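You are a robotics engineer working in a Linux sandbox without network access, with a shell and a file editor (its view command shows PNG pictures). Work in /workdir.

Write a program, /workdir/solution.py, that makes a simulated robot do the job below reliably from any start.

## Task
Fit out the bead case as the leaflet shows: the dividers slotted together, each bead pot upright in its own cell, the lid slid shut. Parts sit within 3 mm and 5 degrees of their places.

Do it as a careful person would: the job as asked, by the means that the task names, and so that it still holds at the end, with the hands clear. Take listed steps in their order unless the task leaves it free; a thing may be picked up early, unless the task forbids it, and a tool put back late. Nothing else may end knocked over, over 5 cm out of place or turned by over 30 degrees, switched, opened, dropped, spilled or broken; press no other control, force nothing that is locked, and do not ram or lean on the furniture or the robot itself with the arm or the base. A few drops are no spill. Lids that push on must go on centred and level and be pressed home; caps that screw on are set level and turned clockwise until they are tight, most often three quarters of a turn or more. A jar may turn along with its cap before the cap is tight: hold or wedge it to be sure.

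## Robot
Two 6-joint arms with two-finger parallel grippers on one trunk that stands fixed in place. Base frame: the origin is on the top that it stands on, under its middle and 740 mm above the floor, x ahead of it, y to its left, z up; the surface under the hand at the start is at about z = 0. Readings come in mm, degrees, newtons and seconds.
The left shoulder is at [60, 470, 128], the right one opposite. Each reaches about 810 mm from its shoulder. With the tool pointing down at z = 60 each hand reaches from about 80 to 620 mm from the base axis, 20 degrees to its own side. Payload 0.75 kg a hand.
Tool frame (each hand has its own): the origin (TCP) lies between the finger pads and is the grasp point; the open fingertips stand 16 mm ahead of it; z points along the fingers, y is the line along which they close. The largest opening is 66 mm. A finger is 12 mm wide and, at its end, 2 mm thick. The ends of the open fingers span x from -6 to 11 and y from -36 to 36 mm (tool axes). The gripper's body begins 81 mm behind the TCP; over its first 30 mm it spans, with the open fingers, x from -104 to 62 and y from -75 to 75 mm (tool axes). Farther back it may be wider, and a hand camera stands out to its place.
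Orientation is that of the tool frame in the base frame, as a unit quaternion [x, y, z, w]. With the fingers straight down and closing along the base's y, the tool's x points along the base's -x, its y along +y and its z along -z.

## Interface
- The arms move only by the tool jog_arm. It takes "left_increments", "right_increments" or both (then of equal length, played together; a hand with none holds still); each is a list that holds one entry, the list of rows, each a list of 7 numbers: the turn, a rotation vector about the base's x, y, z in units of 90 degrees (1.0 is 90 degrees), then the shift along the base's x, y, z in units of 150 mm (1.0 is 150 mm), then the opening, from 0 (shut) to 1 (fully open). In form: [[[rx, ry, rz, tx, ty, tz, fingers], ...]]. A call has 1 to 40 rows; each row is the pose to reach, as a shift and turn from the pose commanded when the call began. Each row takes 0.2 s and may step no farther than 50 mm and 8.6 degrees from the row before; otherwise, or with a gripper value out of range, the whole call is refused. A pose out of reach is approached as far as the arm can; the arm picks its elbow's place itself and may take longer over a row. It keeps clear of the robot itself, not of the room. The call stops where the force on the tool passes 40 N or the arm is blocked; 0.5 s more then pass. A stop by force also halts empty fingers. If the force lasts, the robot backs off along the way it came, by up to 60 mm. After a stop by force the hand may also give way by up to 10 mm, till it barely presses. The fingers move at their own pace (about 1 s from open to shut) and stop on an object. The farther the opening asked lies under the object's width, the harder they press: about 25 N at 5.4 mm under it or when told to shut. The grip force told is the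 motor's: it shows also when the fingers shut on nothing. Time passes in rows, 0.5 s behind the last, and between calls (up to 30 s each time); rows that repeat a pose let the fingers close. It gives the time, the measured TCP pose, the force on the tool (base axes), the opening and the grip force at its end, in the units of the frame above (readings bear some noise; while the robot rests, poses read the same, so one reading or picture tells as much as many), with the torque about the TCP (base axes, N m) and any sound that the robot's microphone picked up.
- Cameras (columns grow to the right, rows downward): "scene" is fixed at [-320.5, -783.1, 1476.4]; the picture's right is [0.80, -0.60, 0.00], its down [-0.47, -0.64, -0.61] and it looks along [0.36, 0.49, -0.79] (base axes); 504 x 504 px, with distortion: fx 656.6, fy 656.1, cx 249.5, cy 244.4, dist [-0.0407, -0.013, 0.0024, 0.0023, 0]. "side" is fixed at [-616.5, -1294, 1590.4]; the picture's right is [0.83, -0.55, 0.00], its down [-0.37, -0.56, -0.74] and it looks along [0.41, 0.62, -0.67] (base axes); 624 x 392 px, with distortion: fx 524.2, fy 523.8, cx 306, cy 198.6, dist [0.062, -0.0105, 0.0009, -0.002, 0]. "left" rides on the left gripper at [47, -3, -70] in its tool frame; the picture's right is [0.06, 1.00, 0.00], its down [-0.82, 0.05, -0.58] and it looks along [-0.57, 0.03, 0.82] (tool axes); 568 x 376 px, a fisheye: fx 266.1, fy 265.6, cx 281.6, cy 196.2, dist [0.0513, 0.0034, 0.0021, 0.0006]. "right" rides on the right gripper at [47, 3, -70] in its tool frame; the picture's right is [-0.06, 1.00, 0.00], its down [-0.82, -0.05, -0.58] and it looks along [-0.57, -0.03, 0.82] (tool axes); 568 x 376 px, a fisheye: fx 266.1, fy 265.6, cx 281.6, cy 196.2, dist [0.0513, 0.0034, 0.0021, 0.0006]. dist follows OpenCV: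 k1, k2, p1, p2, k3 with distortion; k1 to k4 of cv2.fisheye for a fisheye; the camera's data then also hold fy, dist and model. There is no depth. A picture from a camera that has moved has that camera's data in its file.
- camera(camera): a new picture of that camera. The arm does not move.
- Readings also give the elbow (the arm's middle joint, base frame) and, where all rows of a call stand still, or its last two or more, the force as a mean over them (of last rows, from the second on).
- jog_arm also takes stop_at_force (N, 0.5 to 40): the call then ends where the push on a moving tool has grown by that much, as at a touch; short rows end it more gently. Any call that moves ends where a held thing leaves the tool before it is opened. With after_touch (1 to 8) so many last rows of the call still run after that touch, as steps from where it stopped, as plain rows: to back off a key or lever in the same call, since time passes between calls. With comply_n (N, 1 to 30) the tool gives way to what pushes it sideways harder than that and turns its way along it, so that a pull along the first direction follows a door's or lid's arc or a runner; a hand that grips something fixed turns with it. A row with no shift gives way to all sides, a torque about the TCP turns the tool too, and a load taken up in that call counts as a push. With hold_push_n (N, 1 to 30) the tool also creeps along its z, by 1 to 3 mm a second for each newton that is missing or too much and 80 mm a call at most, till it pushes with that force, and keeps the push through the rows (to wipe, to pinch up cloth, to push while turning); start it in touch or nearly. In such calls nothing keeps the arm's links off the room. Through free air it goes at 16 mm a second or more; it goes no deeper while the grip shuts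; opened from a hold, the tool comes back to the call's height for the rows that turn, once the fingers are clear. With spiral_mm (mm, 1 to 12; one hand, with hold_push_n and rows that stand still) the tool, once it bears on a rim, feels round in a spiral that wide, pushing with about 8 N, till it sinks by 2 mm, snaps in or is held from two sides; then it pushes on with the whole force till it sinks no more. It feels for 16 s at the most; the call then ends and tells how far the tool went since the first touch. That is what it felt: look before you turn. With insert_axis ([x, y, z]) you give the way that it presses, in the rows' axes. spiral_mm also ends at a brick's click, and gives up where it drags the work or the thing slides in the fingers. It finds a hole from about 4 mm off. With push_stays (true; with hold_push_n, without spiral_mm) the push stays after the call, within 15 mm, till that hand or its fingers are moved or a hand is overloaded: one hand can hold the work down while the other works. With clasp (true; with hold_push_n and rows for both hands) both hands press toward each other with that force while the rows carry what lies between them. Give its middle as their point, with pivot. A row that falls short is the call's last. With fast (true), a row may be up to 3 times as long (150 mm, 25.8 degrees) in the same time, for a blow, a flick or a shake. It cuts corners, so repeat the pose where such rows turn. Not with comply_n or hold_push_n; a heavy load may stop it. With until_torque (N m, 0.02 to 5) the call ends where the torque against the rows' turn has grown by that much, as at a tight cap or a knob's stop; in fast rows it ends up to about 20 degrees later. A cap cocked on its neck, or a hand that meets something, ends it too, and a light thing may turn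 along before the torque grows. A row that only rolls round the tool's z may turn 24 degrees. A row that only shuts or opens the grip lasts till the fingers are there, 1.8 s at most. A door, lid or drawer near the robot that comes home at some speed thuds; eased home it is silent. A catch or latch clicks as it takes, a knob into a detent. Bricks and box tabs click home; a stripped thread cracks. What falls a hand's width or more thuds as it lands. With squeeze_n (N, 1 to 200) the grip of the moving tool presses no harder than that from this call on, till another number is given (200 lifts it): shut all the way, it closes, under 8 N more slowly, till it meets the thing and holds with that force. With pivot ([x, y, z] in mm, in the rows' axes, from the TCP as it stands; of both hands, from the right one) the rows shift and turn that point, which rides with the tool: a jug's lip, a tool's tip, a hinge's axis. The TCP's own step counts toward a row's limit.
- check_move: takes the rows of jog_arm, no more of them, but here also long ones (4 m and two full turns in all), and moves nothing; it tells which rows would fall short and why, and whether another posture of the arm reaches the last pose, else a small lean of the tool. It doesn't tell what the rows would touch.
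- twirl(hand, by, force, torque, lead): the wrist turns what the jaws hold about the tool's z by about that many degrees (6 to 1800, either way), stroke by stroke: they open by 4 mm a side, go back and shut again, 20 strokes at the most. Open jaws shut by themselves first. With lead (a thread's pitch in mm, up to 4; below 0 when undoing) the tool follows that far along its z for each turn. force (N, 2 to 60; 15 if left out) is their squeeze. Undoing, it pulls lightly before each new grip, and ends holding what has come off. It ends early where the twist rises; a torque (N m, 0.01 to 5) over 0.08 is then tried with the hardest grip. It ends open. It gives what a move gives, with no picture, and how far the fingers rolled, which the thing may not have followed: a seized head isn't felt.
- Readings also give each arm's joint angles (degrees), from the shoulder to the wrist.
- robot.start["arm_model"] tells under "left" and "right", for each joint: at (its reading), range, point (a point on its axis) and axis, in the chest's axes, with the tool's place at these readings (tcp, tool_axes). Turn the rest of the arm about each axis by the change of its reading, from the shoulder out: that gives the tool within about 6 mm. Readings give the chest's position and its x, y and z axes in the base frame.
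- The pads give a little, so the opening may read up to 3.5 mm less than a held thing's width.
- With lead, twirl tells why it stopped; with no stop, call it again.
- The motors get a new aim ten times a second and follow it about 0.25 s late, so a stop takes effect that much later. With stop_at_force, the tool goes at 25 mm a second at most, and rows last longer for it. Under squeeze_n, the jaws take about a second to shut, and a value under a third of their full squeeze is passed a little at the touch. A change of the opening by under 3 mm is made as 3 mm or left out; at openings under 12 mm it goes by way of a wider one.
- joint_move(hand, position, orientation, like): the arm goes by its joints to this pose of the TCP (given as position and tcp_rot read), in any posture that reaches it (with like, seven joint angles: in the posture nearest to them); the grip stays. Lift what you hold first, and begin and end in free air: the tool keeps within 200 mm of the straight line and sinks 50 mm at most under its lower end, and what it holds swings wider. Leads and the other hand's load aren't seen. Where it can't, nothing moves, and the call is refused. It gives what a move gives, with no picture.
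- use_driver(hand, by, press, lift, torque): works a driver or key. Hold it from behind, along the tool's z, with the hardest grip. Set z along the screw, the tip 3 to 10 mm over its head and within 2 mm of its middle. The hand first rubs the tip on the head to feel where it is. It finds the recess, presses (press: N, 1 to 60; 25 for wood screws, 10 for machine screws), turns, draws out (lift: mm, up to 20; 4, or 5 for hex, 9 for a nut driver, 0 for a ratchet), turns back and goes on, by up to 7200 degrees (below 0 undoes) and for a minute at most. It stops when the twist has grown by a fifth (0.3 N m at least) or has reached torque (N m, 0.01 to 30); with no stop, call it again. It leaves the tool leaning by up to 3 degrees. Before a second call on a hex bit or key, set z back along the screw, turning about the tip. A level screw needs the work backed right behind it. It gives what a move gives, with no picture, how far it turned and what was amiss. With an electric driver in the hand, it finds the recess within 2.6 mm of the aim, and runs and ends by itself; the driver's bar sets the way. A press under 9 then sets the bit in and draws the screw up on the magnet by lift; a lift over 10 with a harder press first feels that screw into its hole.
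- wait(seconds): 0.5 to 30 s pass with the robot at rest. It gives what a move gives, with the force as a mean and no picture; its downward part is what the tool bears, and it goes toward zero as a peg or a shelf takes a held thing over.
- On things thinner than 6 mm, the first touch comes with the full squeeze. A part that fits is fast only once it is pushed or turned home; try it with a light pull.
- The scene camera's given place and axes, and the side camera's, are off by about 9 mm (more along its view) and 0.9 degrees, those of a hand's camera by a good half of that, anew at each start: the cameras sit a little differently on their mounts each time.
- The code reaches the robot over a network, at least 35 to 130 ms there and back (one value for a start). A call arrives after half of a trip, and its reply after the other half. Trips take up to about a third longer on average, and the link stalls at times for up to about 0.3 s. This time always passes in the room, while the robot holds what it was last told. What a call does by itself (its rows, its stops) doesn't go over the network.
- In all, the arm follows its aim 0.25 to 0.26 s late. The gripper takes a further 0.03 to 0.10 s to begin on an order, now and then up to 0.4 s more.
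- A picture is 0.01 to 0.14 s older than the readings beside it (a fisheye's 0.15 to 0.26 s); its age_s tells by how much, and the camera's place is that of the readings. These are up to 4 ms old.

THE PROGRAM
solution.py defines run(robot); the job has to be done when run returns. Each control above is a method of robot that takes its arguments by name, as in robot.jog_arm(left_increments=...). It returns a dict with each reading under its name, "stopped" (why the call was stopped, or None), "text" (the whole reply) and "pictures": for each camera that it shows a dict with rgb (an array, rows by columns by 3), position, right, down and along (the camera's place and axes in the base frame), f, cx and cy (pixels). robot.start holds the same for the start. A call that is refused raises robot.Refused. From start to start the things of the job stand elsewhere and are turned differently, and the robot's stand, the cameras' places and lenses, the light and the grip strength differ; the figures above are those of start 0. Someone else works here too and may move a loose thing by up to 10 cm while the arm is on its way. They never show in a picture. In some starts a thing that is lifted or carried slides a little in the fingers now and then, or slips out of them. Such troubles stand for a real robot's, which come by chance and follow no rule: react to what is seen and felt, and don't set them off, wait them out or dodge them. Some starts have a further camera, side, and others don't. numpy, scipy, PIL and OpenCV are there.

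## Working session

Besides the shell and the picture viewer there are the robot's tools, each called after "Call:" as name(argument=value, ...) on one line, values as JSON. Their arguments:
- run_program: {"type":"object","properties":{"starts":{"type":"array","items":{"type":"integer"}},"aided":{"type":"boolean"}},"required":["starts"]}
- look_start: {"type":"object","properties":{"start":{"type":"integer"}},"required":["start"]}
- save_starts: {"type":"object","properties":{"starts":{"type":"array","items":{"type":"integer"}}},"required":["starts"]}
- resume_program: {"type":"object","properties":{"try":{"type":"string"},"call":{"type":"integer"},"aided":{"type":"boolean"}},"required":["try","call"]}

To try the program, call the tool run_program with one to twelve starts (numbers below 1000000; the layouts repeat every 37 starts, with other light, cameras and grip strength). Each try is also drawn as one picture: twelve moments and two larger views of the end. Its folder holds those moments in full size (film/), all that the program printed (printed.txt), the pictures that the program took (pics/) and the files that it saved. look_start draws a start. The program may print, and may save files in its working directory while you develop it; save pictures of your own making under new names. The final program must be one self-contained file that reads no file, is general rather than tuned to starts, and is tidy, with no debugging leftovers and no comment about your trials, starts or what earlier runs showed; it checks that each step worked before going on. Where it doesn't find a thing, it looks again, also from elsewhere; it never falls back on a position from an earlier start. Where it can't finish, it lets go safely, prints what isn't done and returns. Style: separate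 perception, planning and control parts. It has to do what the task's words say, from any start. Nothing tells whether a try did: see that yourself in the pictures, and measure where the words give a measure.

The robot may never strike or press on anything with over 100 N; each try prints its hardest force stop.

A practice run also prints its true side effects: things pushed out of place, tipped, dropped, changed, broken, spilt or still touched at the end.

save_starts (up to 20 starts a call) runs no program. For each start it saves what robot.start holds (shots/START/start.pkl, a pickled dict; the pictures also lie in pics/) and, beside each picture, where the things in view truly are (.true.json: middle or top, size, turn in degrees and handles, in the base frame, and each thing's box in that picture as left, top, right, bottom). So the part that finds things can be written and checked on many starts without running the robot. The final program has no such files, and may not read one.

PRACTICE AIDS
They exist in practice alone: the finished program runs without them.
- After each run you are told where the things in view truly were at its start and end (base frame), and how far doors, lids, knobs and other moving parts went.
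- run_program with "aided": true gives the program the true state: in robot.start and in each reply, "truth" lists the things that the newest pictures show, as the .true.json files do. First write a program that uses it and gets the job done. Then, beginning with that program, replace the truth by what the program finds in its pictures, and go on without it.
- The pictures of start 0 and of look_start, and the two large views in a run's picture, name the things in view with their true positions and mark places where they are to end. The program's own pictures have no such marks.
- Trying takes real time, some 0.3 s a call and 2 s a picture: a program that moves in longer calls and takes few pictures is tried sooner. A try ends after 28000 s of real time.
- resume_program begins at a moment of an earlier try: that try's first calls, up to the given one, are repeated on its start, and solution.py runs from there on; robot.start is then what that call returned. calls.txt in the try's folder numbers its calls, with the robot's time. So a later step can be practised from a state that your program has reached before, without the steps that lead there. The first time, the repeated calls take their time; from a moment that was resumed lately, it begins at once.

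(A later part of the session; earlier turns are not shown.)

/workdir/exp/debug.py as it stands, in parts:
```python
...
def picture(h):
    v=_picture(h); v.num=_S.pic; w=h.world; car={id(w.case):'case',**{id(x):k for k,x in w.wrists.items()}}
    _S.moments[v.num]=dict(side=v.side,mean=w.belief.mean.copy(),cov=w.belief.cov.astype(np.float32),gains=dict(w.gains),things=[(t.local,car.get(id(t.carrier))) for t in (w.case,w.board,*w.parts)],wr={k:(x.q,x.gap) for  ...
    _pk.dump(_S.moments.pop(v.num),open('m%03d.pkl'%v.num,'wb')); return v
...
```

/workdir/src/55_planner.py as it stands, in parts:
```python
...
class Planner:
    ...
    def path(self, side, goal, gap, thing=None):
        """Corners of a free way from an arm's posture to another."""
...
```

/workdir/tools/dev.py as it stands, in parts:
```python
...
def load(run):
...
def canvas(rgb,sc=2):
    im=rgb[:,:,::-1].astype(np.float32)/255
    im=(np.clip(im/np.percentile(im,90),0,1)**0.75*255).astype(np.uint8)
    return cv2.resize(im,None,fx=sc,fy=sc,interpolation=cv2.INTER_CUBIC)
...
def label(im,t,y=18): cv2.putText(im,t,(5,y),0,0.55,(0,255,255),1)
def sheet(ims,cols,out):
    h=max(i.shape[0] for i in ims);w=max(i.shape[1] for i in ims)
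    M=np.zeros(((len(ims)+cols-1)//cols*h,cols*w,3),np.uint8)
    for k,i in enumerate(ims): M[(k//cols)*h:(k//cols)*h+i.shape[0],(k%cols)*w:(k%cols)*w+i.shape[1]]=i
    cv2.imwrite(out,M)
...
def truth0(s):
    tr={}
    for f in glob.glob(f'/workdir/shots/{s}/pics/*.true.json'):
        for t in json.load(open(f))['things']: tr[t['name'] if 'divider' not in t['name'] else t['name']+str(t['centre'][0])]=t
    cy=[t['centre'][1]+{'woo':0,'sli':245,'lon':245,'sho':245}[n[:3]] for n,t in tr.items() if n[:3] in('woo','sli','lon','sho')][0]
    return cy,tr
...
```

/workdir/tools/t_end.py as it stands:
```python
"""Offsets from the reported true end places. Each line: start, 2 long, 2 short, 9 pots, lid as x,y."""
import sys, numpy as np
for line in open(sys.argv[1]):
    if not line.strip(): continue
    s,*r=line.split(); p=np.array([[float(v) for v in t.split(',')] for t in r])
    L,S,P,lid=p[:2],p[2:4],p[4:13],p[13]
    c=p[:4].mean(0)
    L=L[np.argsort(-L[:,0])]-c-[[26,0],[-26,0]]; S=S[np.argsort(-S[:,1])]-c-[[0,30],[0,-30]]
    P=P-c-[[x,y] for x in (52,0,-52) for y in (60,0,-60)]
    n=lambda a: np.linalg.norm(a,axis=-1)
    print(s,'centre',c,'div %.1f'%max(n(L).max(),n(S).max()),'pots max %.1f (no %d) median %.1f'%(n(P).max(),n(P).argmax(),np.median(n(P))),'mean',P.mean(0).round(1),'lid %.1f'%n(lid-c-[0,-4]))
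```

Call:
run_program(starts=[296,297,298,299,300,301,302,303,304,305,306,307])

```text
start 296: the program ran to its end; ended at 2090 s after 767 calls; force stops 0; side effects: none; picture: runs/033_start296/film.png
truly, at the start (base frame, mm): long divider middle [367.0, -155.0, 26.0], turned -90.0 degrees; long divider middle [399.0, -155.0, 26.0], turned -90.0 degrees; short divider middle [431.0, -155.0, 26.0], turned -90.0 degrees; short divider middle [463.0, -155.0, 26.0], turned -90.0 degrees; red bead pot middle [340.0, 243.0, 32.0], turned 46.0 degrees; orange bead pot middle [134.0, 223.0, 20.0], turned 119.0 degrees; yellow bead pot middle [400.0, 345.0, 32.0], turned -151.0 degrees; green bead pot middle [244.0, 398.0, 32.0], turned 39.0 degrees; teal bead pot middle [305.0, 510.0, 18.0], turned -174.0 degrees; blue bead pot middle [181.0, 63.0, 32.0], turned -137.0 degrees; purple bead pot middle [443.0, 88.0, 32.0], turned 161.0 degrees; pink bead pot middle [436.0, 509.0, 18.0], turned -6.0 degrees; white bead pot middle [307.0, 377.0, 32.0], turned 73.0 degrees; sliding lid middle [257.0, -155.0, 31.0], turned -90.0 degrees; wooden bead case middle [305.0, 90.0, 41.0], turned -90.0 degrees; green project board middle [325.0, 60.0, 11.0], turned -90.0 degrees
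truly, at the end (base frame, mm): long divider middle [280.0, 91.0, 31.0], turned -90.0 degrees; long divider middle [332.0, 91.0, 31.0], turned -90.0 degrees; short divider middle [306.0, 121.0, 31.0], turned 0.0 degrees; short divider middle [305.0, 61.0, 31.0], turned 0.0 degrees; red bead pot middle [358.0, 150.0, 37.0], turned -74.0 degrees; orange bead pot middle [358.0, 90.0, 37.0], turned -166.0 degrees; yellow bead pot middle [358.0, 30.0, 37.0], turned 119.0 degrees; green bead pot middle [306.0, 151.0, 37.0], turned -35.0 degrees; teal bead pot middle [305.0, 91.0, 37.0], turned -99.0 degrees; blue bead pot middle [305.0, 30.0, 37.0], turned 178.0 degrees; purple bead pot middle [253.0, 151.0, 37.0], turned 56.0 degrees; pink bead pot middle [253.0, 91.0, 37.0], turned 101.0 degrees; white bead pot middle [254.0, 30.0, 37.0], turned 84.0 degrees; sliding lid middle [306.0, 87.0, 71.0], turned -90.0 degrees; wooden bead case middle [306.0, 91.0, 41.0], turned -90.0 degrees; brown tray middle [100.0, -655.0, 11.0], turned -90.0 degrees
Trying the long divider 2 again: the right hand cannot reach that far
Trying the yellow pot again: the yellow pot is not in the fingers
Trying the teal pot again: the teal pot is not in the fingers
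Trying the teal pot again: the place of the teal pot is not known
Done.

start 297: the program ran to its end; ended at 1707 s after 606 calls; force stops 0; side effects: none; picture: runs/033_start297/film.png
truly, at the start (base frame, mm): long divider middle [367.0, -255.0, 26.0], turned -90.0 degrees; long divider middle [399.0, -255.0, 26.0], turned -90.0 degrees; short divider middle [431.0, -255.0, 26.0], turned -90.0 degrees; short divider middle [463.0, -255.0, 26.0], turned -90.0 degrees; red bead pot middle [456.0, 79.0, 32.0], turned -43.0 degrees; orange bead pot middle [145.0, 29.0, 20.0], turned 140.0 degrees; yellow bead pot middle [342.0, 271.0, 32.0], turned 154.0 degrees; green bead pot middle [172.0, 169.0, 32.0], turned 103.0 degrees; teal bead pot middle [517.0, 217.0, 18.0], turned 88.0 degrees; blue bead pot middle [169.0, 275.0, 32.0], turned 61.0 degrees; purple bead pot middle [451.0, 147.0, 32.0], turned -101.0 degrees; pink bead pot middle [327.0, 359.0, 32.0], turned -54.0 degrees; white bead pot middle [406.0, 325.0, 32.0], turned -64.0 degrees; sliding lid middle [257.0, -255.0, 31.0], turned -90.0 degrees; wooden bead case middle [305.0, -10.0, 41.0], turned -90.0 degrees; green project board middle [325.0, -40.0, 11.0], turned -90.0 degrees
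truly, at the end (base frame, mm): long divider middle [332.0, -8.0, 31.0], turned -90.0 degrees; long divider middle [280.0, -8.0, 31.0], turned -90.0 degrees; short divider middle [306.0, 22.0, 31.0], turned -180.0 degrees; short divider middle [307.0, -38.0, 31.0], turned -180.0 degrees; red bead pot middle [358.0, 52.0, 37.0], turned 121.0 degrees; orange bead pot middle [359.0, -8.0, 37.0], turned 95.0 degrees; yellow bead pot middle [358.0, -68.0, 37.0], turned -26.0 degrees; green bead pot middle [307.0, 51.0, 37.0], turned 88.0 degrees; teal bead pot middle [307.0, -8.0, 37.0], turned 157.0 degrees; blue bead pot middle [307.0, -68.0, 37.0], turned 91.0 degrees; purple bead pot middle [253.0, 53.0, 37.0], turned -57.0 degrees; pink bead pot middle [255.0, -8.0, 37.0], turned -20.0 degrees; white bead pot middle [255.0, -68.0, 37.0], turned -50.0 degrees; sliding lid middle [307.0, -12.0, 71.0], turned -90.0 degrees
Trying the purple pot again: the purple pot sits otherwise in the fingers than planned
Trying the pink pot again: the place of the pink pot is not known
Done.

start 298: the program ran to its end; ended at 1690 s after 604 calls; force stops 0; side effects: none; picture: runs/033_start298/film.png
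truly, at the start (base frame, mm): long divider middle [367.0, -255.0, 26.0], turned -90.0 degrees; long divider middle [399.0, -255.0, 26.0], turned -90.0 degrees; short divider middle [431.0, -255.0, 26.0], turned -90.0 degrees; short divider middle [463.0, -255.0, 26.0], turned -90.0 degrees; red bead pot middle [327.0, 177.0, 32.0], turned 144.0 degrees; orange bead pot middle [236.0, 314.0, 32.0], turned -84.0 degrees; yellow bead pot middle [385.0, 215.0, 32.0], turned -90.0 degrees; green bead pot middle [118.0, 313.0, 18.0], turned 89.0 degrees; teal bead pot middle [467.0, 401.0, 18.0], turned -2.0 degrees; blue bead pot middle [250.0, 192.0, 32.0], turned -95.0 degrees; purple bead pot middle [459.0, 34.0, 32.0], turned 77.0 degrees; pink bead pot middle [445.0, 197.0, 32.0], turned 25.0 degrees; white bead pot middle [452.0, 278.0, 32.0], turned -4.0 degrees; sliding lid middle [257.0, -255.0, 31.0], turned -90.0 degrees; wooden bead case middle [305.0, -10.0, 41.0], turned -90.0 degrees; green project board middle [325.0, -40.0, 11.0], turned -90.0 degrees
truly, at the end (base frame, mm): long divider middle [280.0, -10.0, 31.0], turned -90.0 degrees; long divider middle [332.0, -10.0, 31.0], turned -90.0 degrees; short divider middle [306.0, 21.0, 31.0], turned 180.0 degrees; short divider middle [306.0, -39.0, 31.0], turned 180.0 degrees; red bead pot middle [358.0, 50.0, 37.0], turned 54.0 degrees; orange bead pot middle [357.0, -9.0, 37.0], turned 141.0 degrees; yellow bead pot middle [358.0, -70.0, 37.0], turned -104.0 degrees; green bead pot middle [306.0, 50.0, 37.0], turned -32.0 degrees; teal bead pot middle [306.0, -9.0, 37.0], turned -18.0 degrees; blue bead pot middle [306.0, -69.0, 37.0], turned -109.0 degrees; purple bead pot middle [254.0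, 50.0, 37.0], turned -118.0 degrees; pink bead pot middle [254.0, -10.0, 37.0], turned 41.0 degrees; white bead pot middle [255.0, -70.0, 37.0], turned 11.0 degrees; sliding lid middle [306.0, -14.0, 71.0], turned -90.0 degrees
Trying the short divider 2 again: the short divider 2 sits otherwise in the fingers than planned
Trying the yellow pot again: the yellow pot is not in the fingers
Done.

start 299: the program ran to its end; ended at 1763 s after 600 calls; force stops 0; side effects: none; picture: runs/033_start299/film.png
truly, at the start (base frame, mm): long divider middle [367.0, -255.0, 26.0], turned -90.0 degrees; long divider middle [399.0, -255.0, 26.0], turned -90.0 degrees; short divider middle [431.0, -255.0, 26.0], turned -90.0 degrees; short divider middle [463.0, -255.0, 26.0], turned -90.0 degrees; red bead pot middle [366.0, 155.0, 32.0], turned -155.0 degrees; orange bead pot middle [167.0, 303.0, 32.0], turned -164.0 degrees; yellow bead pot middle [432.0, 348.0, 32.0], turned 68.0 degrees; green bead pot middle [275.0, 352.0, 32.0], turned 36.0 degrees; teal bead pot middle [362.0, 335.0, 32.0], turned 35.0 degrees; blue bead pot middle [205.0, 401.0, 18.0], turned 176.0 degrees; purple bead pot middle [449.0, -43.0, 32.0], turned 25.0 degrees; pink bead pot middle [477.0, 243.0, 32.0], turned 132.0 degrees; white bead pot middle [281.0, 249.0, 32.0], turned -54.0 degrees; sliding lid middle [257.0, -255.0, 31.0], turned -90.0 degrees; wooden bead case middle [305.0, -10.0, 41.0], turned -90.0 degrees; green project board middle [325.0, -40.0, 11.0], turned -90.0 degrees
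truly, at the end (base frame, mm): long divider middle [279.0, -10.0, 31.0], turned -90.0 degrees; long divider middle [331.0, -10.0, 31.0], turned -90.0 degrees; short divider middle [305.0, -40.0, 31.0], turned 180.0 degrees; short divider middle [305.0, 20.0, 31.0], turned 180.0 degrees; red bead pot middle [356.0, 50.0, 37.0], turned 99.0 degrees; orange bead pot middle [356.0, -10.0, 37.0], turned -120.0 degrees; yellow bead pot middle [358.0, -70.0, 37.0], turned 68.0 degrees; green bead pot middle [306.0, 49.0, 37.0], turned -24.0 degrees; teal bead pot middle [306.0, -12.0, 37.0], turned 4.0 degrees; blue bead pot middle [305.0, -71.0, 37.0], turned -81.0 degrees; purple bead pot middle [253.0, 50.0, 37.0], turned 69.0 degrees; pink bead pot middle [253.0, -10.0, 37.0], turned 147.0 degrees; white bead pot middle [253.0, -71.0, 37.0], turned -10.0 degrees; sliding lid middle [305.0, -14.0, 71.0], turned -90.0 degrees
Trying the teal pot again: the teal pot is not in the fingers
Done.

start 300: the program ran to its end; ended at 1549 s after 571 calls; force stops 0; side effects: none; picture: runs/033_start300/film.png
truly, at the start (base frame, mm): long divider middle [367.0, -255.0, 26.0], turned -90.0 degrees; long divider middle [399.0, -255.0, 26.0], turned -90.0 degrees; short divider middle [431.0, -255.0, 26.0], turned -90.0 degrees; short divider middle [463.0, -255.0, 26.0], turned -90.0 degrees; red bead pot middle [439.0, -5.0, 32.0], turned -32.0 degrees; orange bead pot middle [138.0, 199.0, 20.0], turned 81.0 degrees; yellow bead pot middle [530.0, 210.0, 18.0], turned -88.0 degrees; green bead pot middle [193.0, 254.0, 32.0], turned -168.0 degrees; teal bead pot middle [433.0, 201.0, 32.0], turned 16.0 degrees; blue bead pot middle [121.0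, -17.0, 18.0], turned 95.0 degrees; purple bead pot middle [372.0, 132.0, 32.0], turned -22.0 degrees; pink bead pot middle [377.0, 402.0, 18.0], turned -2.0 degrees; white bead pot middle [360.0, 213.0, 32.0], turned -131.0 degrees; sliding lid middle [257.0, -255.0, 31.0], turned -90.0 degrees; wooden bead case middle [305.0, -10.0, 41.0], turned -90.0 degrees; green project board middle [325.0, -40.0, 11.0], turned -90.0 degrees
truly, at the end (base frame, mm): long divider middle [332.0, -9.0, 31.0], turned -90.0 degrees; long divider middle [279.0, -9.0, 31.0], turned -90.0 degrees; short divider middle [305.0, -39.0, 31.0], turned 180.0 degrees; short divider middle [306.0, 21.0, 31.0], turned 180.0 degrees; red bead pot middle [358.0, 51.0, 37.0], turned -17.0 degrees; orange bead pot middle [358.0, -10.0, 37.0], turned 140.0 degrees; yellow bead pot middle [357.0, -67.0, 37.0], turned -95.0 degrees; green bead pot middle [306.0, 51.0, 37.0], turned 162.0 degrees; teal bead pot middle [306.0, -10.0, 37.0], turned 16.0 degrees; blue bead pot middle [305.0, -70.0, 37.0], turned 169.0 degrees; purple bead pot middle [253.0, 50.0, 37.0], turned 24.0 degrees; pink bead pot middle [254.0, -10.0, 37.0], turned 49.0 degrees; white bead pot middle [254.0, -69.0, 37.0], turned -102.0 degrees; sliding lid middle [306.0, -13.0, 71.0], turned -90.0 degrees
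Trying the yellow pot again: the yellow pot does not show where it should be
Trying the blue pot again: the blue pot does not show where it should be
Done.

start 301: the program ran to its end; ended at 1931 s after 689 calls; force stops 0; side effects: none; picture: runs/033_start301/film.png
truly, at the start (base frame, mm): long divider middle [367.0, -255.0, 26.0], turned -90.0 degrees; long divider middle [399.0, -255.0, 26.0], turned -90.0 degrees; short divider middle [431.0, -255.0, 26.0], turned -90.0 degrees; short divider middle [463.0, -255.0, 26.0], turned -90.0 degrees; red bead pot middle [410.0, 141.0, 32.0], turned 170.0 degrees; orange bead pot middle [119.0, 282.0, 18.0], turned -86.0 degrees; yellow bead pot middle [377.0, 269.0, 32.0], turned -119.0 degrees; green bead pot middle [244.0, 357.0, 32.0], turned -62.0 degrees; teal bead pot middle [467.0, 327.0, 32.0], turned 28.0 degrees; blue bead pot middle [118.0, -39.0, 18.0], turned 90.0 degrees; purple bead pot middle [448.0, 4.0, 32.0], turned 6.0 degrees; pink bead pot middle [467.0, 249.0, 32.0], turned -114.0 degrees; white bead pot middle [400.0, 333.0, 32.0], turned 49.0 degrees; sliding lid middle [257.0, -255.0, 31.0], turned -90.0 degrees; wooden bead case middle [305.0, -10.0, 41.0], turned -90.0 degrees; green project board middle [325.0, -40.0, 11.0], turned -90.0 degrees
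truly, at the end (base frame, mm): long divider middle [279.0, -10.0, 31.0], turned -90.0 degrees; long divider middle [331.0, -10.0, 31.0], turned -90.0 degrees; short divider middle [305.0, 20.0, 31.0], turned 180.0 degrees; short divider middle [304.0, -40.0, 31.0], turned 180.0 degrees; red bead pot middle [358.0, 49.0, 37.0], turned 65.0 degrees; orange bead pot middle [357.0, -10.0, 37.0], turned 17.0 degrees; yellow bead pot middle [356.0, -70.0, 37.0], turned -120.0 degrees; green bead pot middle [305.0, 49.0, 37.0], turned -122.0 degrees; teal bead pot middle [306.0, -10.0, 37.0], turned 14.0 degrees; blue bead pot middle [305.0, -69.0, 37.0], turned 130.0 degrees; purple bead pot middle [254.0, 49.0, 37.0], turned -114.0 degrees; pink bead pot middle [254.0, -9.0, 37.0], turned -83.0 degrees; white bead pot middle [254.0, -71.0, 37.0], turned 64.0 degrees; sliding lid middle [305.0, -14.0, 71.0], turned -90.0 degrees
Trying the blue pot again: the blue pot is not in the fingers
Done.

start 302: the program ran to its end; ended at 1567 s after 575 calls; force stops 0; side effects: none; picture: runs/033_start302/film.png
truly, at the start (base frame, mm): long divider middle [367.0, -255.0, 26.0], turned -90.0 degrees; long divider middle [399.0, -255.0, 26.0], turned -90.0 degrees; short divider middle [431.0, -255.0, 26.0], turned -90.0 degrees; short divider middle [463.0, -255.0, 26.0], turned -90.0 degrees; red bead pot middle [436.0, -42.0, 32.0], turned -178.0 degrees; orange bead pot middle [128.0, 76.0, 20.0], turned 101.0 degrees; yellow bead pot middle [371.0, 398.0, 18.0], turned 0.0 degrees; green bead pot middle [117.0, -1.0, 18.0], turned 85.0 degrees; teal bead pot middle [468.0, 229.0, 32.0], turned 169.0 degrees; blue bead pot middle [118.0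, 263.0, 18.0], turned 90.0 degrees; purple bead pot middle [438.0, 163.0, 32.0], turned 161.0 degrees; pink bead pot middle [479.0, 312.0, 32.0], turned -126.0 degrees; white bead pot middle [305.0, 215.0, 32.0], turned -90.0 degrees; sliding lid middle [257.0, -255.0, 31.0], turned -90.0 degrees; wooden bead case middle [305.0, -10.0, 41.0], turned -90.0 degrees; green project board middle [325.0, -40.0, 11.0], turned -90.0 degrees
truly, at the end (base frame, mm): long divider middle [279.0, -11.0, 31.0], turned -90.0 degrees; long divider middle [331.0, -11.0, 31.0], turned -90.0 degrees; short divider middle [305.0, 19.0, 31.0], turned 180.0 degrees; short divider middle [305.0, -41.0, 31.0], turned 180.0 degrees; red bead pot middle [357.0, 49.0, 37.0], turned -162.0 degrees; orange bead pot middle [357.0, -11.0, 37.0], turned 26.0 degrees; yellow bead pot middle [357.0, -70.0, 37.0], turned -79.0 degrees; green bead pot middle [304.0, 48.0, 37.0], turned -18.0 degrees; teal bead pot middle [305.0, -12.0, 37.0], turned 169.0 degrees; blue bead pot middle [306.0, -71.0, 37.0], turned 131.0 degrees; purple bead pot middle [253.0, 49.0, 37.0], turned 161.0 degrees; pink bead pot middle [253.0, -10.0, 37.0], turned -125.0 degrees; white bead pot middle [253.0, -71.0, 37.0], turned -59.0 degrees; sliding lid middle [305.0, -15.0, 71.0], turned -90.0 degrees
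Done.

start 303: the program ran to its end; ended at 1413 s after 544 calls; force stops 0; side effects: none; picture: runs/033_start303/film.png
truly, at the start (base frame, mm): long divider middle [367.0, -255.0, 26.0], turned -90.0 degrees; long divider middle [399.0, -255.0, 26.0], turned -90.0 degrees; short divider middle [431.0, -255.0, 26.0], turned -90.0 degrees; short divider middle [463.0, -255.0, 26.0], turned -90.0 degrees; red bead pot middle [317.0, 159.0, 32.0], turned 40.0 degrees; orange bead pot middle [140.0, 325.0, 20.0], turned -1.0 degrees; yellow bead pot middle [366.0, 228.0, 32.0], turned 95.0 degrees; green bead pot middle [246.0, 189.0, 32.0], turned 5.0 degrees; teal bead pot middle [341.0, 351.0, 32.0], turned -70.0 degrees; blue bead pot middle [143.0, 246.0, 20.0], turned 95.0 degrees; purple bead pot middle [430.0, 131.0, 32.0], turned 178.0 degrees; pink bead pot middle [480.0, 270.0, 32.0], turned 171.0 degrees; white bead pot middle [404.0, 304.0, 32.0], turned -131.0 degrees; sliding lid middle [257.0, -255.0, 31.0], turned -90.0 degrees; wooden bead case middle [305.0, -10.0, 41.0], turned -90.0 degrees; green project board middle [325.0, -40.0, 11.0], turned -90.0 degrees
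truly, at the end (base frame, mm): long divider middle [281.0, -9.0, 31.0], turned -90.0 degrees; long divider middle [333.0, -9.0, 31.0], turned -90.0 degrees; short divider middle [307.0, 21.0, 31.0], turned -180.0 degrees; short divider middle [307.0, -39.0, 31.0], turned -180.0 degrees; red bead pot middle [358.0, 51.0, 37.0], turned -69.0 degrees; orange bead pot middle [358.0, -9.0, 37.0], turned -120.0 degrees; yellow bead pot middle [360.0, -69.0, 37.0], turned -83.0 degrees; green bead pot middle [307.0, 50.0, 37.0], turned -22.0 degrees; teal bead pot middle [307.0, -10.0, 37.0], turned -98.0 degrees; blue bead pot middle [307.0, -70.0, 37.0], turned 126.0 degrees; purple bead pot middle [256.0, 50.0, 37.0], turned -165.0 degrees; pink bead pot middle [256.0, -9.0, 37.0], turned -172.0 degrees; white bead pot middle [256.0, -69.0, 37.0], turned -114.0 degrees; sliding lid middle [306.0, -13.0, 71.0], turned -90.0 degrees
Done.

start 304: the program ran to its end; ended at 1711 s after 624 calls; force stops 0; side effects: none; picture: runs/033_start304/film.png
truly, at the start (base frame, mm): long divider middle [367.0, -255.0, 26.0], turned -90.0 degrees; long divider middle [399.0, -255.0, 26.0], turned -90.0 degrees; short divider middle [431.0, -255.0, 26.0], turned -90.0 degrees; short divider middle [463.0, -255.0, 26.0], turned -90.0 degrees; red bead pot middle [331.0, 161.0, 32.0], turned 158.0 degrees; orange bead pot middle [122.0, 207.0, 18.0], turned -87.0 degrees; yellow bead pot middle [458.0, 261.0, 32.0], turned -172.0 degrees; green bead pot middle [178.0, 389.0, 18.0], turned -173.0 degrees; teal bead pot middle [313.0, 280.0, 32.0], turned -102.0 degrees; blue bead pot middle [205.0, 134.0, 32.0], turned 25.0 degrees; purple bead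 pot middle [466.0, 17.0, 32.0], turned -91.0 degrees; pink bead pot middle [358.0, 341.0, 32.0], turned 25.0 degrees; white bead pot middle [461.0, 350.0, 32.0], turned 2.0 degrees; sliding lid middle [257.0, -255.0, 31.0], turned -90.0 degrees; wooden bead case middle [305.0, -10.0, 41.0], turned -90.0 degrees; green project board middle [325.0, -40.0, 11.0], turned -90.0 degrees
truly, at the end (base frame, mm): long divider middle [332.0, -9.0, 31.0], turned -90.0 degrees; long divider middle [280.0, -9.0, 31.0], turned -90.0 degrees; short divider middle [306.0, -39.0, 31.0], turned -180.0 degrees; short divider middle [306.0, 21.0, 31.0], turned -180.0 degrees; red bead pot middle [357.0, 51.0, 37.0], turned 49.0 degrees; orange bead pot middle [359.0, -8.0, 37.0], turned 41.0 degrees; yellow bead pot middle [358.0, -69.0, 37.0], turned -171.0 degrees; green bead pot middle [305.0, 51.0, 37.0], turned 161.0 degrees; teal bead pot middle [306.0, -8.0, 37.0], turned -116.0 degrees; blue bead pot middle [305.0, -70.0, 37.0], turned 25.0 degrees; purple bead pot middle [254.0, 50.0, 37.0], turned 120.0 degrees; pink bead pot middle [254.0, -9.0, 37.0], turned 25.0 degrees; white bead pot middle [255.0, -71.0, 37.0], turned 16.0 degrees; sliding lid middle [306.0, -13.0, 71.0], turned -90.0 degrees
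Trying the red pot again: the place of the red pot is not known
Done.

start 305: the program ran to its end; ended at 2138 s after 752 calls; force stops 0; side effects: none; picture: runs/033_start305/film.png
truly, at the start (base frame, mm): long divider middle [367.0, -255.0, 26.0], turned -90.0 degrees; long divider middle [399.0, -255.0, 26.0], turned -90.0 degrees; short divider middle [431.0, -255.0, 26.0], turned -90.0 degrees; short divider middle [463.0, -255.0, 26.0], turned -90.0 degrees; red bead pot middle [432.0, -90.0, 32.0], turned -177.0 degrees; orange bead pot middle [177.0, 400.0, 18.0], turned 4.0 degrees; yellow bead pot middle [332.0, 340.0, 32.0], turned -113.0 degrees; green bead pot middle [118.0, -123.0, 18.0], turned -87.0 degrees; teal bead pot middle [334.0, 231.0, 32.0], turned -35.0 degrees; blue bead pot middle [240.0, 294.0, 32.0], turned 118.0 degrees; purple bead pot middle [428.0, 72.0, 32.0], turned 178.0 degrees; pink bead pot middle [443.0, 251.0, 32.0], turned -126.0 degrees; white bead pot middle [452.0, 342.0, 32.0], turned -90.0 degrees; sliding lid middle [257.0, -255.0, 31.0], turned -90.0 degrees; wooden bead case middle [305.0, -10.0, 41.0], turned -90.0 degrees; green project board middle [325.0, -40.0, 11.0], turned -90.0 degrees
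truly, at the end (base frame, mm): long divider middle [332.0, -11.0, 31.0], turned -90.0 degrees; long divider middle [280.0, -11.0, 31.0], turned -90.0 degrees; short divider middle [306.0, 19.0, 31.0], turned -180.0 degrees; short divider middle [306.0, -41.0, 31.0], turned -180.0 degrees; red bead pot middle [359.0, 50.0, 37.0], turned -161.0 degrees; orange bead pot middle [358.0, -10.0, 37.0], turned 152.0 degrees; yellow bead pot middle [357.0, -71.0, 37.0], turned 68.0 degrees; green bead pot middle [306.0, 48.0, 37.0], turned -148.0 degrees; teal bead pot middle [306.0, -12.0, 37.0], turned -19.0 degrees; blue bead pot middle [305.0, -71.0, 37.0], turned 107.0 degrees; purple bead pot middle [254.0, 48.0, 37.0], turned -46.0 degrees; pink bead pot middle [254.0, -11.0, 37.0], turned -110.0 degrees; white bead pot middle [254.0, -71.0, 37.0], turned -74.0 degrees; sliding lid middle [306.0, -15.0, 71.0], turned -90.0 degrees
Trying the long divider 2 again: the long divider 2 sits otherwise in the fingers than planned
Trying the short divider 1 again: the short divider 1 sits otherwise in the fingers than planned
Trying the orange pot again: the orange pot is not in the fingers
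Trying the orange pot again: the orange pot is not in the fingers
Trying the green pot again: the green pot sits otherwise in the fingers than planned
Trying the green pot again: the green pot does not show where it should be
Done.

start 306: the program ran to its end; ended at 1404 s after 546 calls; force stops 0; side effects: none; picture: runs/033_start306/film.png
truly, at the start (base frame, mm): long divider middle [367.0, -155.0, 26.0], turned -90.0 degrees; long divider middle [399.0, -155.0, 26.0], turned -90.0 degrees; short divider middle [431.0, -155.0, 26.0], turned -90.0 degrees; short divider middle [463.0, -155.0, 26.0], turned -90.0 degrees; red bead pot middle [429.0, 139.0, 32.0], turned 92.0 degrees; orange bead pot middle [180.0, 163.0, 32.0], turned 140.0 degrees; yellow bead pot middle [389.0, 286.0, 32.0], turned 136.0 degrees; green bead pot middle [127.0, 252.0, 20.0], turned -93.0 degrees; teal bead pot middle [440.0, 407.0, 32.0], turned -52.0 degrees; blue bead pot middle [217.0, 267.0, 32.0], turned 2.0 degrees; purple bead pot middle [403.0, 225.0, 32.0], turned 96.0 degrees; pink bead pot middle [325.0, 506.0, 18.0], turned 0.0 degrees; white bead pot middle [305.0, 357.0, 32.0], turned -74.0 degrees; sliding lid middle [257.0, -155.0, 31.0], turned -90.0 degrees; wooden bead case middle [305.0, 90.0, 41.0], turned -90.0 degrees; green project board middle [325.0, 60.0, 11.0], turned -90.0 degrees
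truly, at the end (base frame, mm): long divider middle [279.0, 89.0, 31.0], turned -90.0 degrees; long divider middle [331.0, 89.0, 31.0], turned -90.0 degrees; short divider middle [305.0, 60.0, 31.0], turned 0.0 degrees; short divider middle [305.0, 119.0, 31.0], turned 0.0 degrees; red bead pot middle [356.0, 150.0, 37.0], turned -28.0 degrees; orange bead pot middle [357.0, 89.0, 37.0], turned 169.0 degrees; yellow bead pot middle [357.0, 29.0, 37.0], turned 166.0 degrees; green bead pot middle [306.0, 149.0, 37.0], turned -107.0 degrees; teal bead pot middle [306.0, 88.0, 37.0], turned -67.0 degrees; blue bead pot middle [306.0, 29.0, 37.0], turned 2.0 degrees; purple bead pot middle [253.0, 149.0, 37.0], turned 66.0 degrees; pink bead pot middle [252.0, 89.0, 37.0], turned 33.0 degrees; white bead pot middle [254.0, 29.0, 37.0], turned -59.0 degrees; sliding lid middle [305.0, 85.0, 71.0], turned -90.0 degrees; wooden bead case middle [305.0, 89.0, 41.0], turned -90.0 degrees; brown tray middle [100.0, -655.0, 11.0], turned -90.0 degrees
Done.

start 307: the program ran to its end; ended at 1416 s after 519 calls; force stops 0; side effects: none; picture: runs/033_start307/film.png
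truly, at the start (base frame, mm): long divider middle [367.0, -255.0, 26.0], turned -90.0 degrees; long divider middle [399.0, -255.0, 26.0], turned -90.0 degrees; short divider middle [431.0, -255.0, 26.0], turned -90.0 degrees; short divider middle [463.0, -255.0, 26.0], turned -90.0 degrees; red bead pot middle [431.0, 101.0, 32.0], turned -127.0 degrees; orange bead pot middle [179.0, -43.0, 32.0], turned -119.0 degrees; yellow bead pot middle [408.0, 317.0, 32.0], turned 139.0 degrees; green bead pot middle [226.0, 326.0, 32.0], turned -164.0 degrees; teal bead pot middle [458.0, 194.0, 32.0], turned -93.0 degrees; blue bead pot middle [277.0, 240.0, 32.0], turned -173.0 degrees; purple bead pot middle [386.0, 164.0, 32.0], turned -96.0 degrees; pink bead pot middle [344.0, 297.0, 32.0], turned -117.0 degrees; white bead pot middle [412.0, 252.0, 32.0], turned -95.0 degrees; sliding lid middle [257.0, -255.0, 31.0], turned -90.0 degrees; wooden bead case middle [305.0, -10.0, 41.0], turned -90.0 degrees; green project board middle [325.0, -40.0, 11.0], turned -90.0 degrees
truly, at the end (base frame, mm): long divider middle [279.0, -11.0, 31.0], turned -90.0 degrees; long divider middle [331.0, -11.0, 31.0], turned -90.0 degrees; short divider middle [305.0, 20.0, 31.0], turned 180.0 degrees; short divider middle [305.0, -40.0, 31.0], turned 180.0 degrees; red bead pot middle [357.0, 48.0, 37.0], turned 66.0 degrees; orange bead pot middle [358.0, -11.0, 37.0], turned -149.0 degrees; yellow bead pot middle [358.0, -72.0, 37.0], turned 134.0 degrees; green bead pot middle [306.0, 48.0, 37.0], turned 150.0 degrees; teal bead pot middle [306.0, -11.0, 37.0], turned -93.0 degrees; blue bead pot middle [305.0, -70.0, 37.0], turned 172.0 degrees; purple bead pot middle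 [254.0, 48.0, 37.0], turned -81.0 degrees; pink bead pot middle [254.0, -11.0, 37.0], turned -103.0 degrees; white bead pot middle [254.0, -71.0, 37.0], turned -65.0 degrees; sliding lid middle [306.0, -15.0, 71.0], turned -90.0 degrees
Trying the yellow pot again: the place of the yellow pot is not known
Done.
```

```bash
cd /workdir && export OMP_NUM_THREADS=1 && cat > view/end033.txt <<'EOF'
296 280,91 332,91 306,121 305,61 358,150 358,90 358,30 306,151 305,91 305,30 253,151 253,91 254,30 306,87
297 332,-8 280,-8 306,22 307,-38 358,52 359,-8 358,-68 307,51 307,-8 307,-68 253,53 255,-8 255,-68 307,-12
298 280,-10 332,-10 306,21 306,-39 358,50 357,-9 358,-70 306,50 306,-9 306,-69 254,50 254,-10 255,-70 306,-14
299 279,-10 331,-10 305,-40 305,20 356,50 356,-10 358,-70 306,49 306,-12 305,-71 253,50 253,-10 253,-71 305,-14
300 332,-9 279,-9 305,-39 306,21 358,51 358,-10 357,-67 306,51 306,-10 305,-70 253,50 254,-10 254,-69 306,-13
301 279,-10 331,-10 305,20 304,-40 358,49 357,-10 356,-70 305,49 306,-10 305,-69 254,49 254,-9 254,-71 305,-14
302 279,-11 331,-11 305,19 305,-41 357,49 357,-11 357,-70 304,48 305,-12 306,-71 253,49 253,-10 253,-71 305,-15
303 281,-9 333,-9 307,21 307,-39 358,51 358,-9 360,-69 307,50 307,-10 307,-70 256,50 256,-9 256,-69 306,-13
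304 332,-9 280,-9 306,-39 306,21 357,51 359,-8 358,-69 305,51 306,-8 305,-70 254,50 254,-9 255,-71 306,-13
305 332,-11 280,-11 306,19 306,-41 359,50 358,-10 357,-71 306,48 306,-12 305,-71 254,48 254,-11 254,-71 306,-15
306 279,89 331,89 305,60 305,119 356,150 357,89 357,29 306,149 306,88 306,29 253,149 252,89 254,29 305,85
307 279,-11 331,-11 305,20 305,-40 357,48 358,-11 358,-72 306,48 306,-11 305,-70 254,48 254,-11 254,-71 306,-15
EOF
python3 tools/t_end.py view/end033.txt; ls runs/033_start296 runs/033_start296/film; ls runs/033_start296/pics | tail -8
```

```text
296 centre [305.75  91.  ] div 0.8 pots max 1.2 (no 5) median 1.0 mean [-0.2 -0.6] lid 0.2
297 centre [306.25  -8.  ] div 0.8 pots max 1.6 (no 6) median 0.8 mean [0.3 0. ] lid 0.8
298 centre [306.   -9.5] div 0.5 pots max 1.1 (no 1) median 0.5 mean [ 0.  -0.2] lid 0.5
299 centre [305. -10.] div 0.0 pots max 2.2 (no 4) median 1.0 mean [ 0.1 -0.6] lid 0.0
300 centre [305.5  -9. ] div 0.5 pots max 2.1 (no 2) median 1.1 mean [ 0.2 -0.3] lid 0.5
301 centre [304.75 -10.  ] div 0.8 pots max 1.6 (no 0) median 1.2 mean [ 0.7 -0.2] lid 0.2
302 centre [305. -11.] div 0.0 pots max 1.4 (no 3) median 1.0 mean [0. 0.] lid 0.0
303 centre [307.  -9.] div 0.0 pots max 1.4 (no 6) median 1.0 mean [ 0.2 -0.4] lid 1.0
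304 centre [306.  -9.] div 0.0 pots max 2.2 (no 8) median 1.0 mean [-0.1 -0.2] lid 0.0
305 centre [306. -11.] div 0.0 pots max 1.4 (no 0) median 1.0 mean [-0.1 -0.1] lid 0.0
306 centre [305.    89.25] div 0.8 pots max 1.6 (no 4) median 1.0 mean [ 0.2 -0.2] lid 0.2
307 centre [305.  -10.5] div 0.5 pots max 1.8 (no 2) median 1.1 mean [ 0.8 -0.8] lid 1.1
runs/033_start296:
calls.txt
film
film.png
pics
printed.txt
solution.py

runs/033_start296/film:
00_0s.png
01_88s.png
02_144s.png
03_223s.png
04_345s.png
05_482s.png
06_670s.png
07_927s.png
08_1272s.png
09_1516s.png
10_1776s.png
11_2090s.png
812_right.json
812_right.png
817_left.json
817_left.png
818_right.json
818_right.png
821_left.json
821_left.png
```

View /workdir/runs/033_start305/film.png

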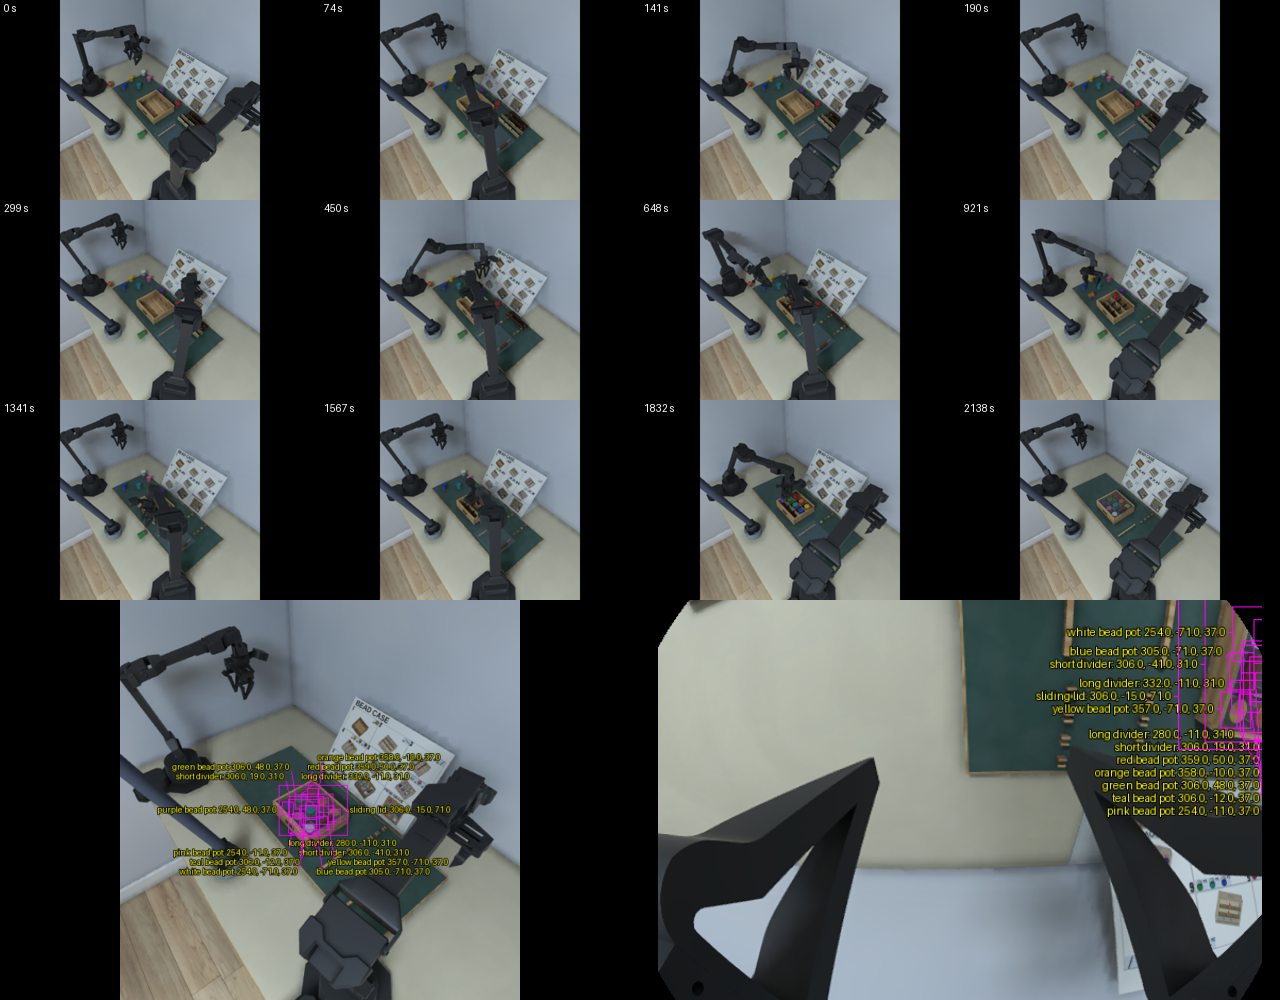

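```bash
cd /workdir && export OMP_NUM_THREADS=1 && cat > tools/t_caps.py <<'EOF'
"""Sheet of top-down crops of the case from each run's last picture."""
import sys,glob,os,json
sys.path.insert(0,'/workdir/tools')
from dev import *
ims=[]
for d in sys.argv[1:]:
    f=sorted(glob.glob(d+'/pics/*.png'),key=lambda p:int(os.path.basename(p).split('_')[0]))[-1]
    im=cv2.imread(f); j=json.load(open(f[:-4]+'.json'))
    s=int(d.split('start')[-1]); cy,_=truth0(s%37)
    R=np.array([j['right'],j['down'],j['along']]); p=R@(np.array([305,cy,50])-j['position'])
    th=np.arctan2(np.hypot(*p[:2]),p[2]); u=np.array([j['cx'],j['cy']])+j['f']*th*p[:2]/np.hypot(*p[:2])
    h=int(min(188,j['f']*125/np.linalg.norm(p))); u=np.clip(u.astype(int),h,(568-h,376-h))
    c=cv2.resize(canvas(im[u[1]-h:u[1]+h,u[0]-h:u[0]+h,::-1],1),(480,480),interpolation=cv2.INTER_CUBIC); label(c,str(s)+' '+os.path.basename(f)); ims.append(c)
if os.path.exists('/workdir/view/a.png'): os.remove('/workdir/view/a.png')
sheet(ims,3,'/workdir/view/a.png')
EOF
python3 tools/t_caps.py runs/033_start{296,297,298,299,300,301}
```

```text
(no output)
```

View /workdir/view/a.png

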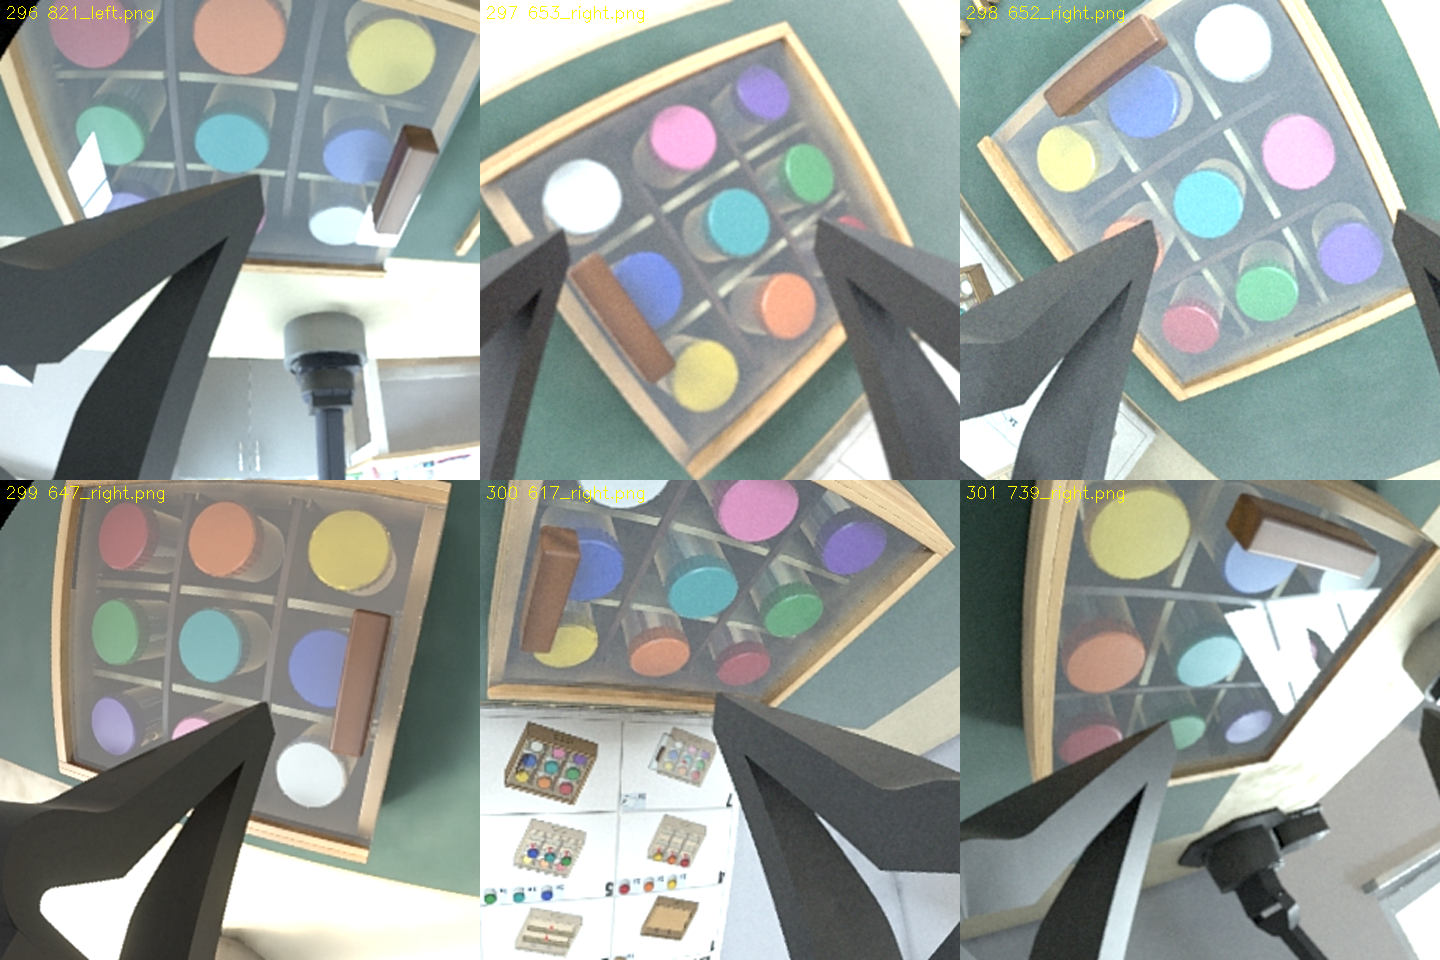

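```bash
cd /workdir && export OMP_NUM_THREADS=1 && cat > tools/t_caps2.py <<'EOF'
"""Sheet of crops of the case from each run's last picture before the lid is fetched."""
import sys,glob,os,json
sys.path.insert(0,'/workdir/tools')
from dev import *
ims=[]
for d in sys.argv[1:]:
    s=int(d.split('start')[-1]); cy,_=truth0(s%37)
    F=sorted(glob.glob(d+'/pics/*.png'),key=lambda p:int(os.path.basename(p).split('_')[0]))
    J=[json.load(open(f[:-4]+'.json')) for f in F]
    k=max(k for k,j in enumerate(J) if 'right' in F[k] and j['position'][1]<cy-260 and j['position'][0]<330 and j['position'][2]<165 and k<len(F)-8)
    while J[k]['position'][1]<cy-200 or k>len(F)-12: k-=1
    f,j=F[k],J[k]; im=cv2.imread(f)
    R=np.array([j['right'],j['down'],j['along']]); p=R@(np.array([305,cy,50])-j['position'])
    c=cv2.resize(canvas(im[:,:,::-1],1),(680,450),interpolation=cv2.INTER_CUBIC); label(c,str(s)+' '+os.path.basename(f)); ims.append(c)
if os.path.exists('/workdir/view/a.png'): os.remove('/workdir/view/a.png')
sheet(ims,2,'/workdir/view/a.png')
EOF
python3 tools/t_caps2.py runs/033_start{296,297,298,299,300,301}
```

```text
(no output)
```

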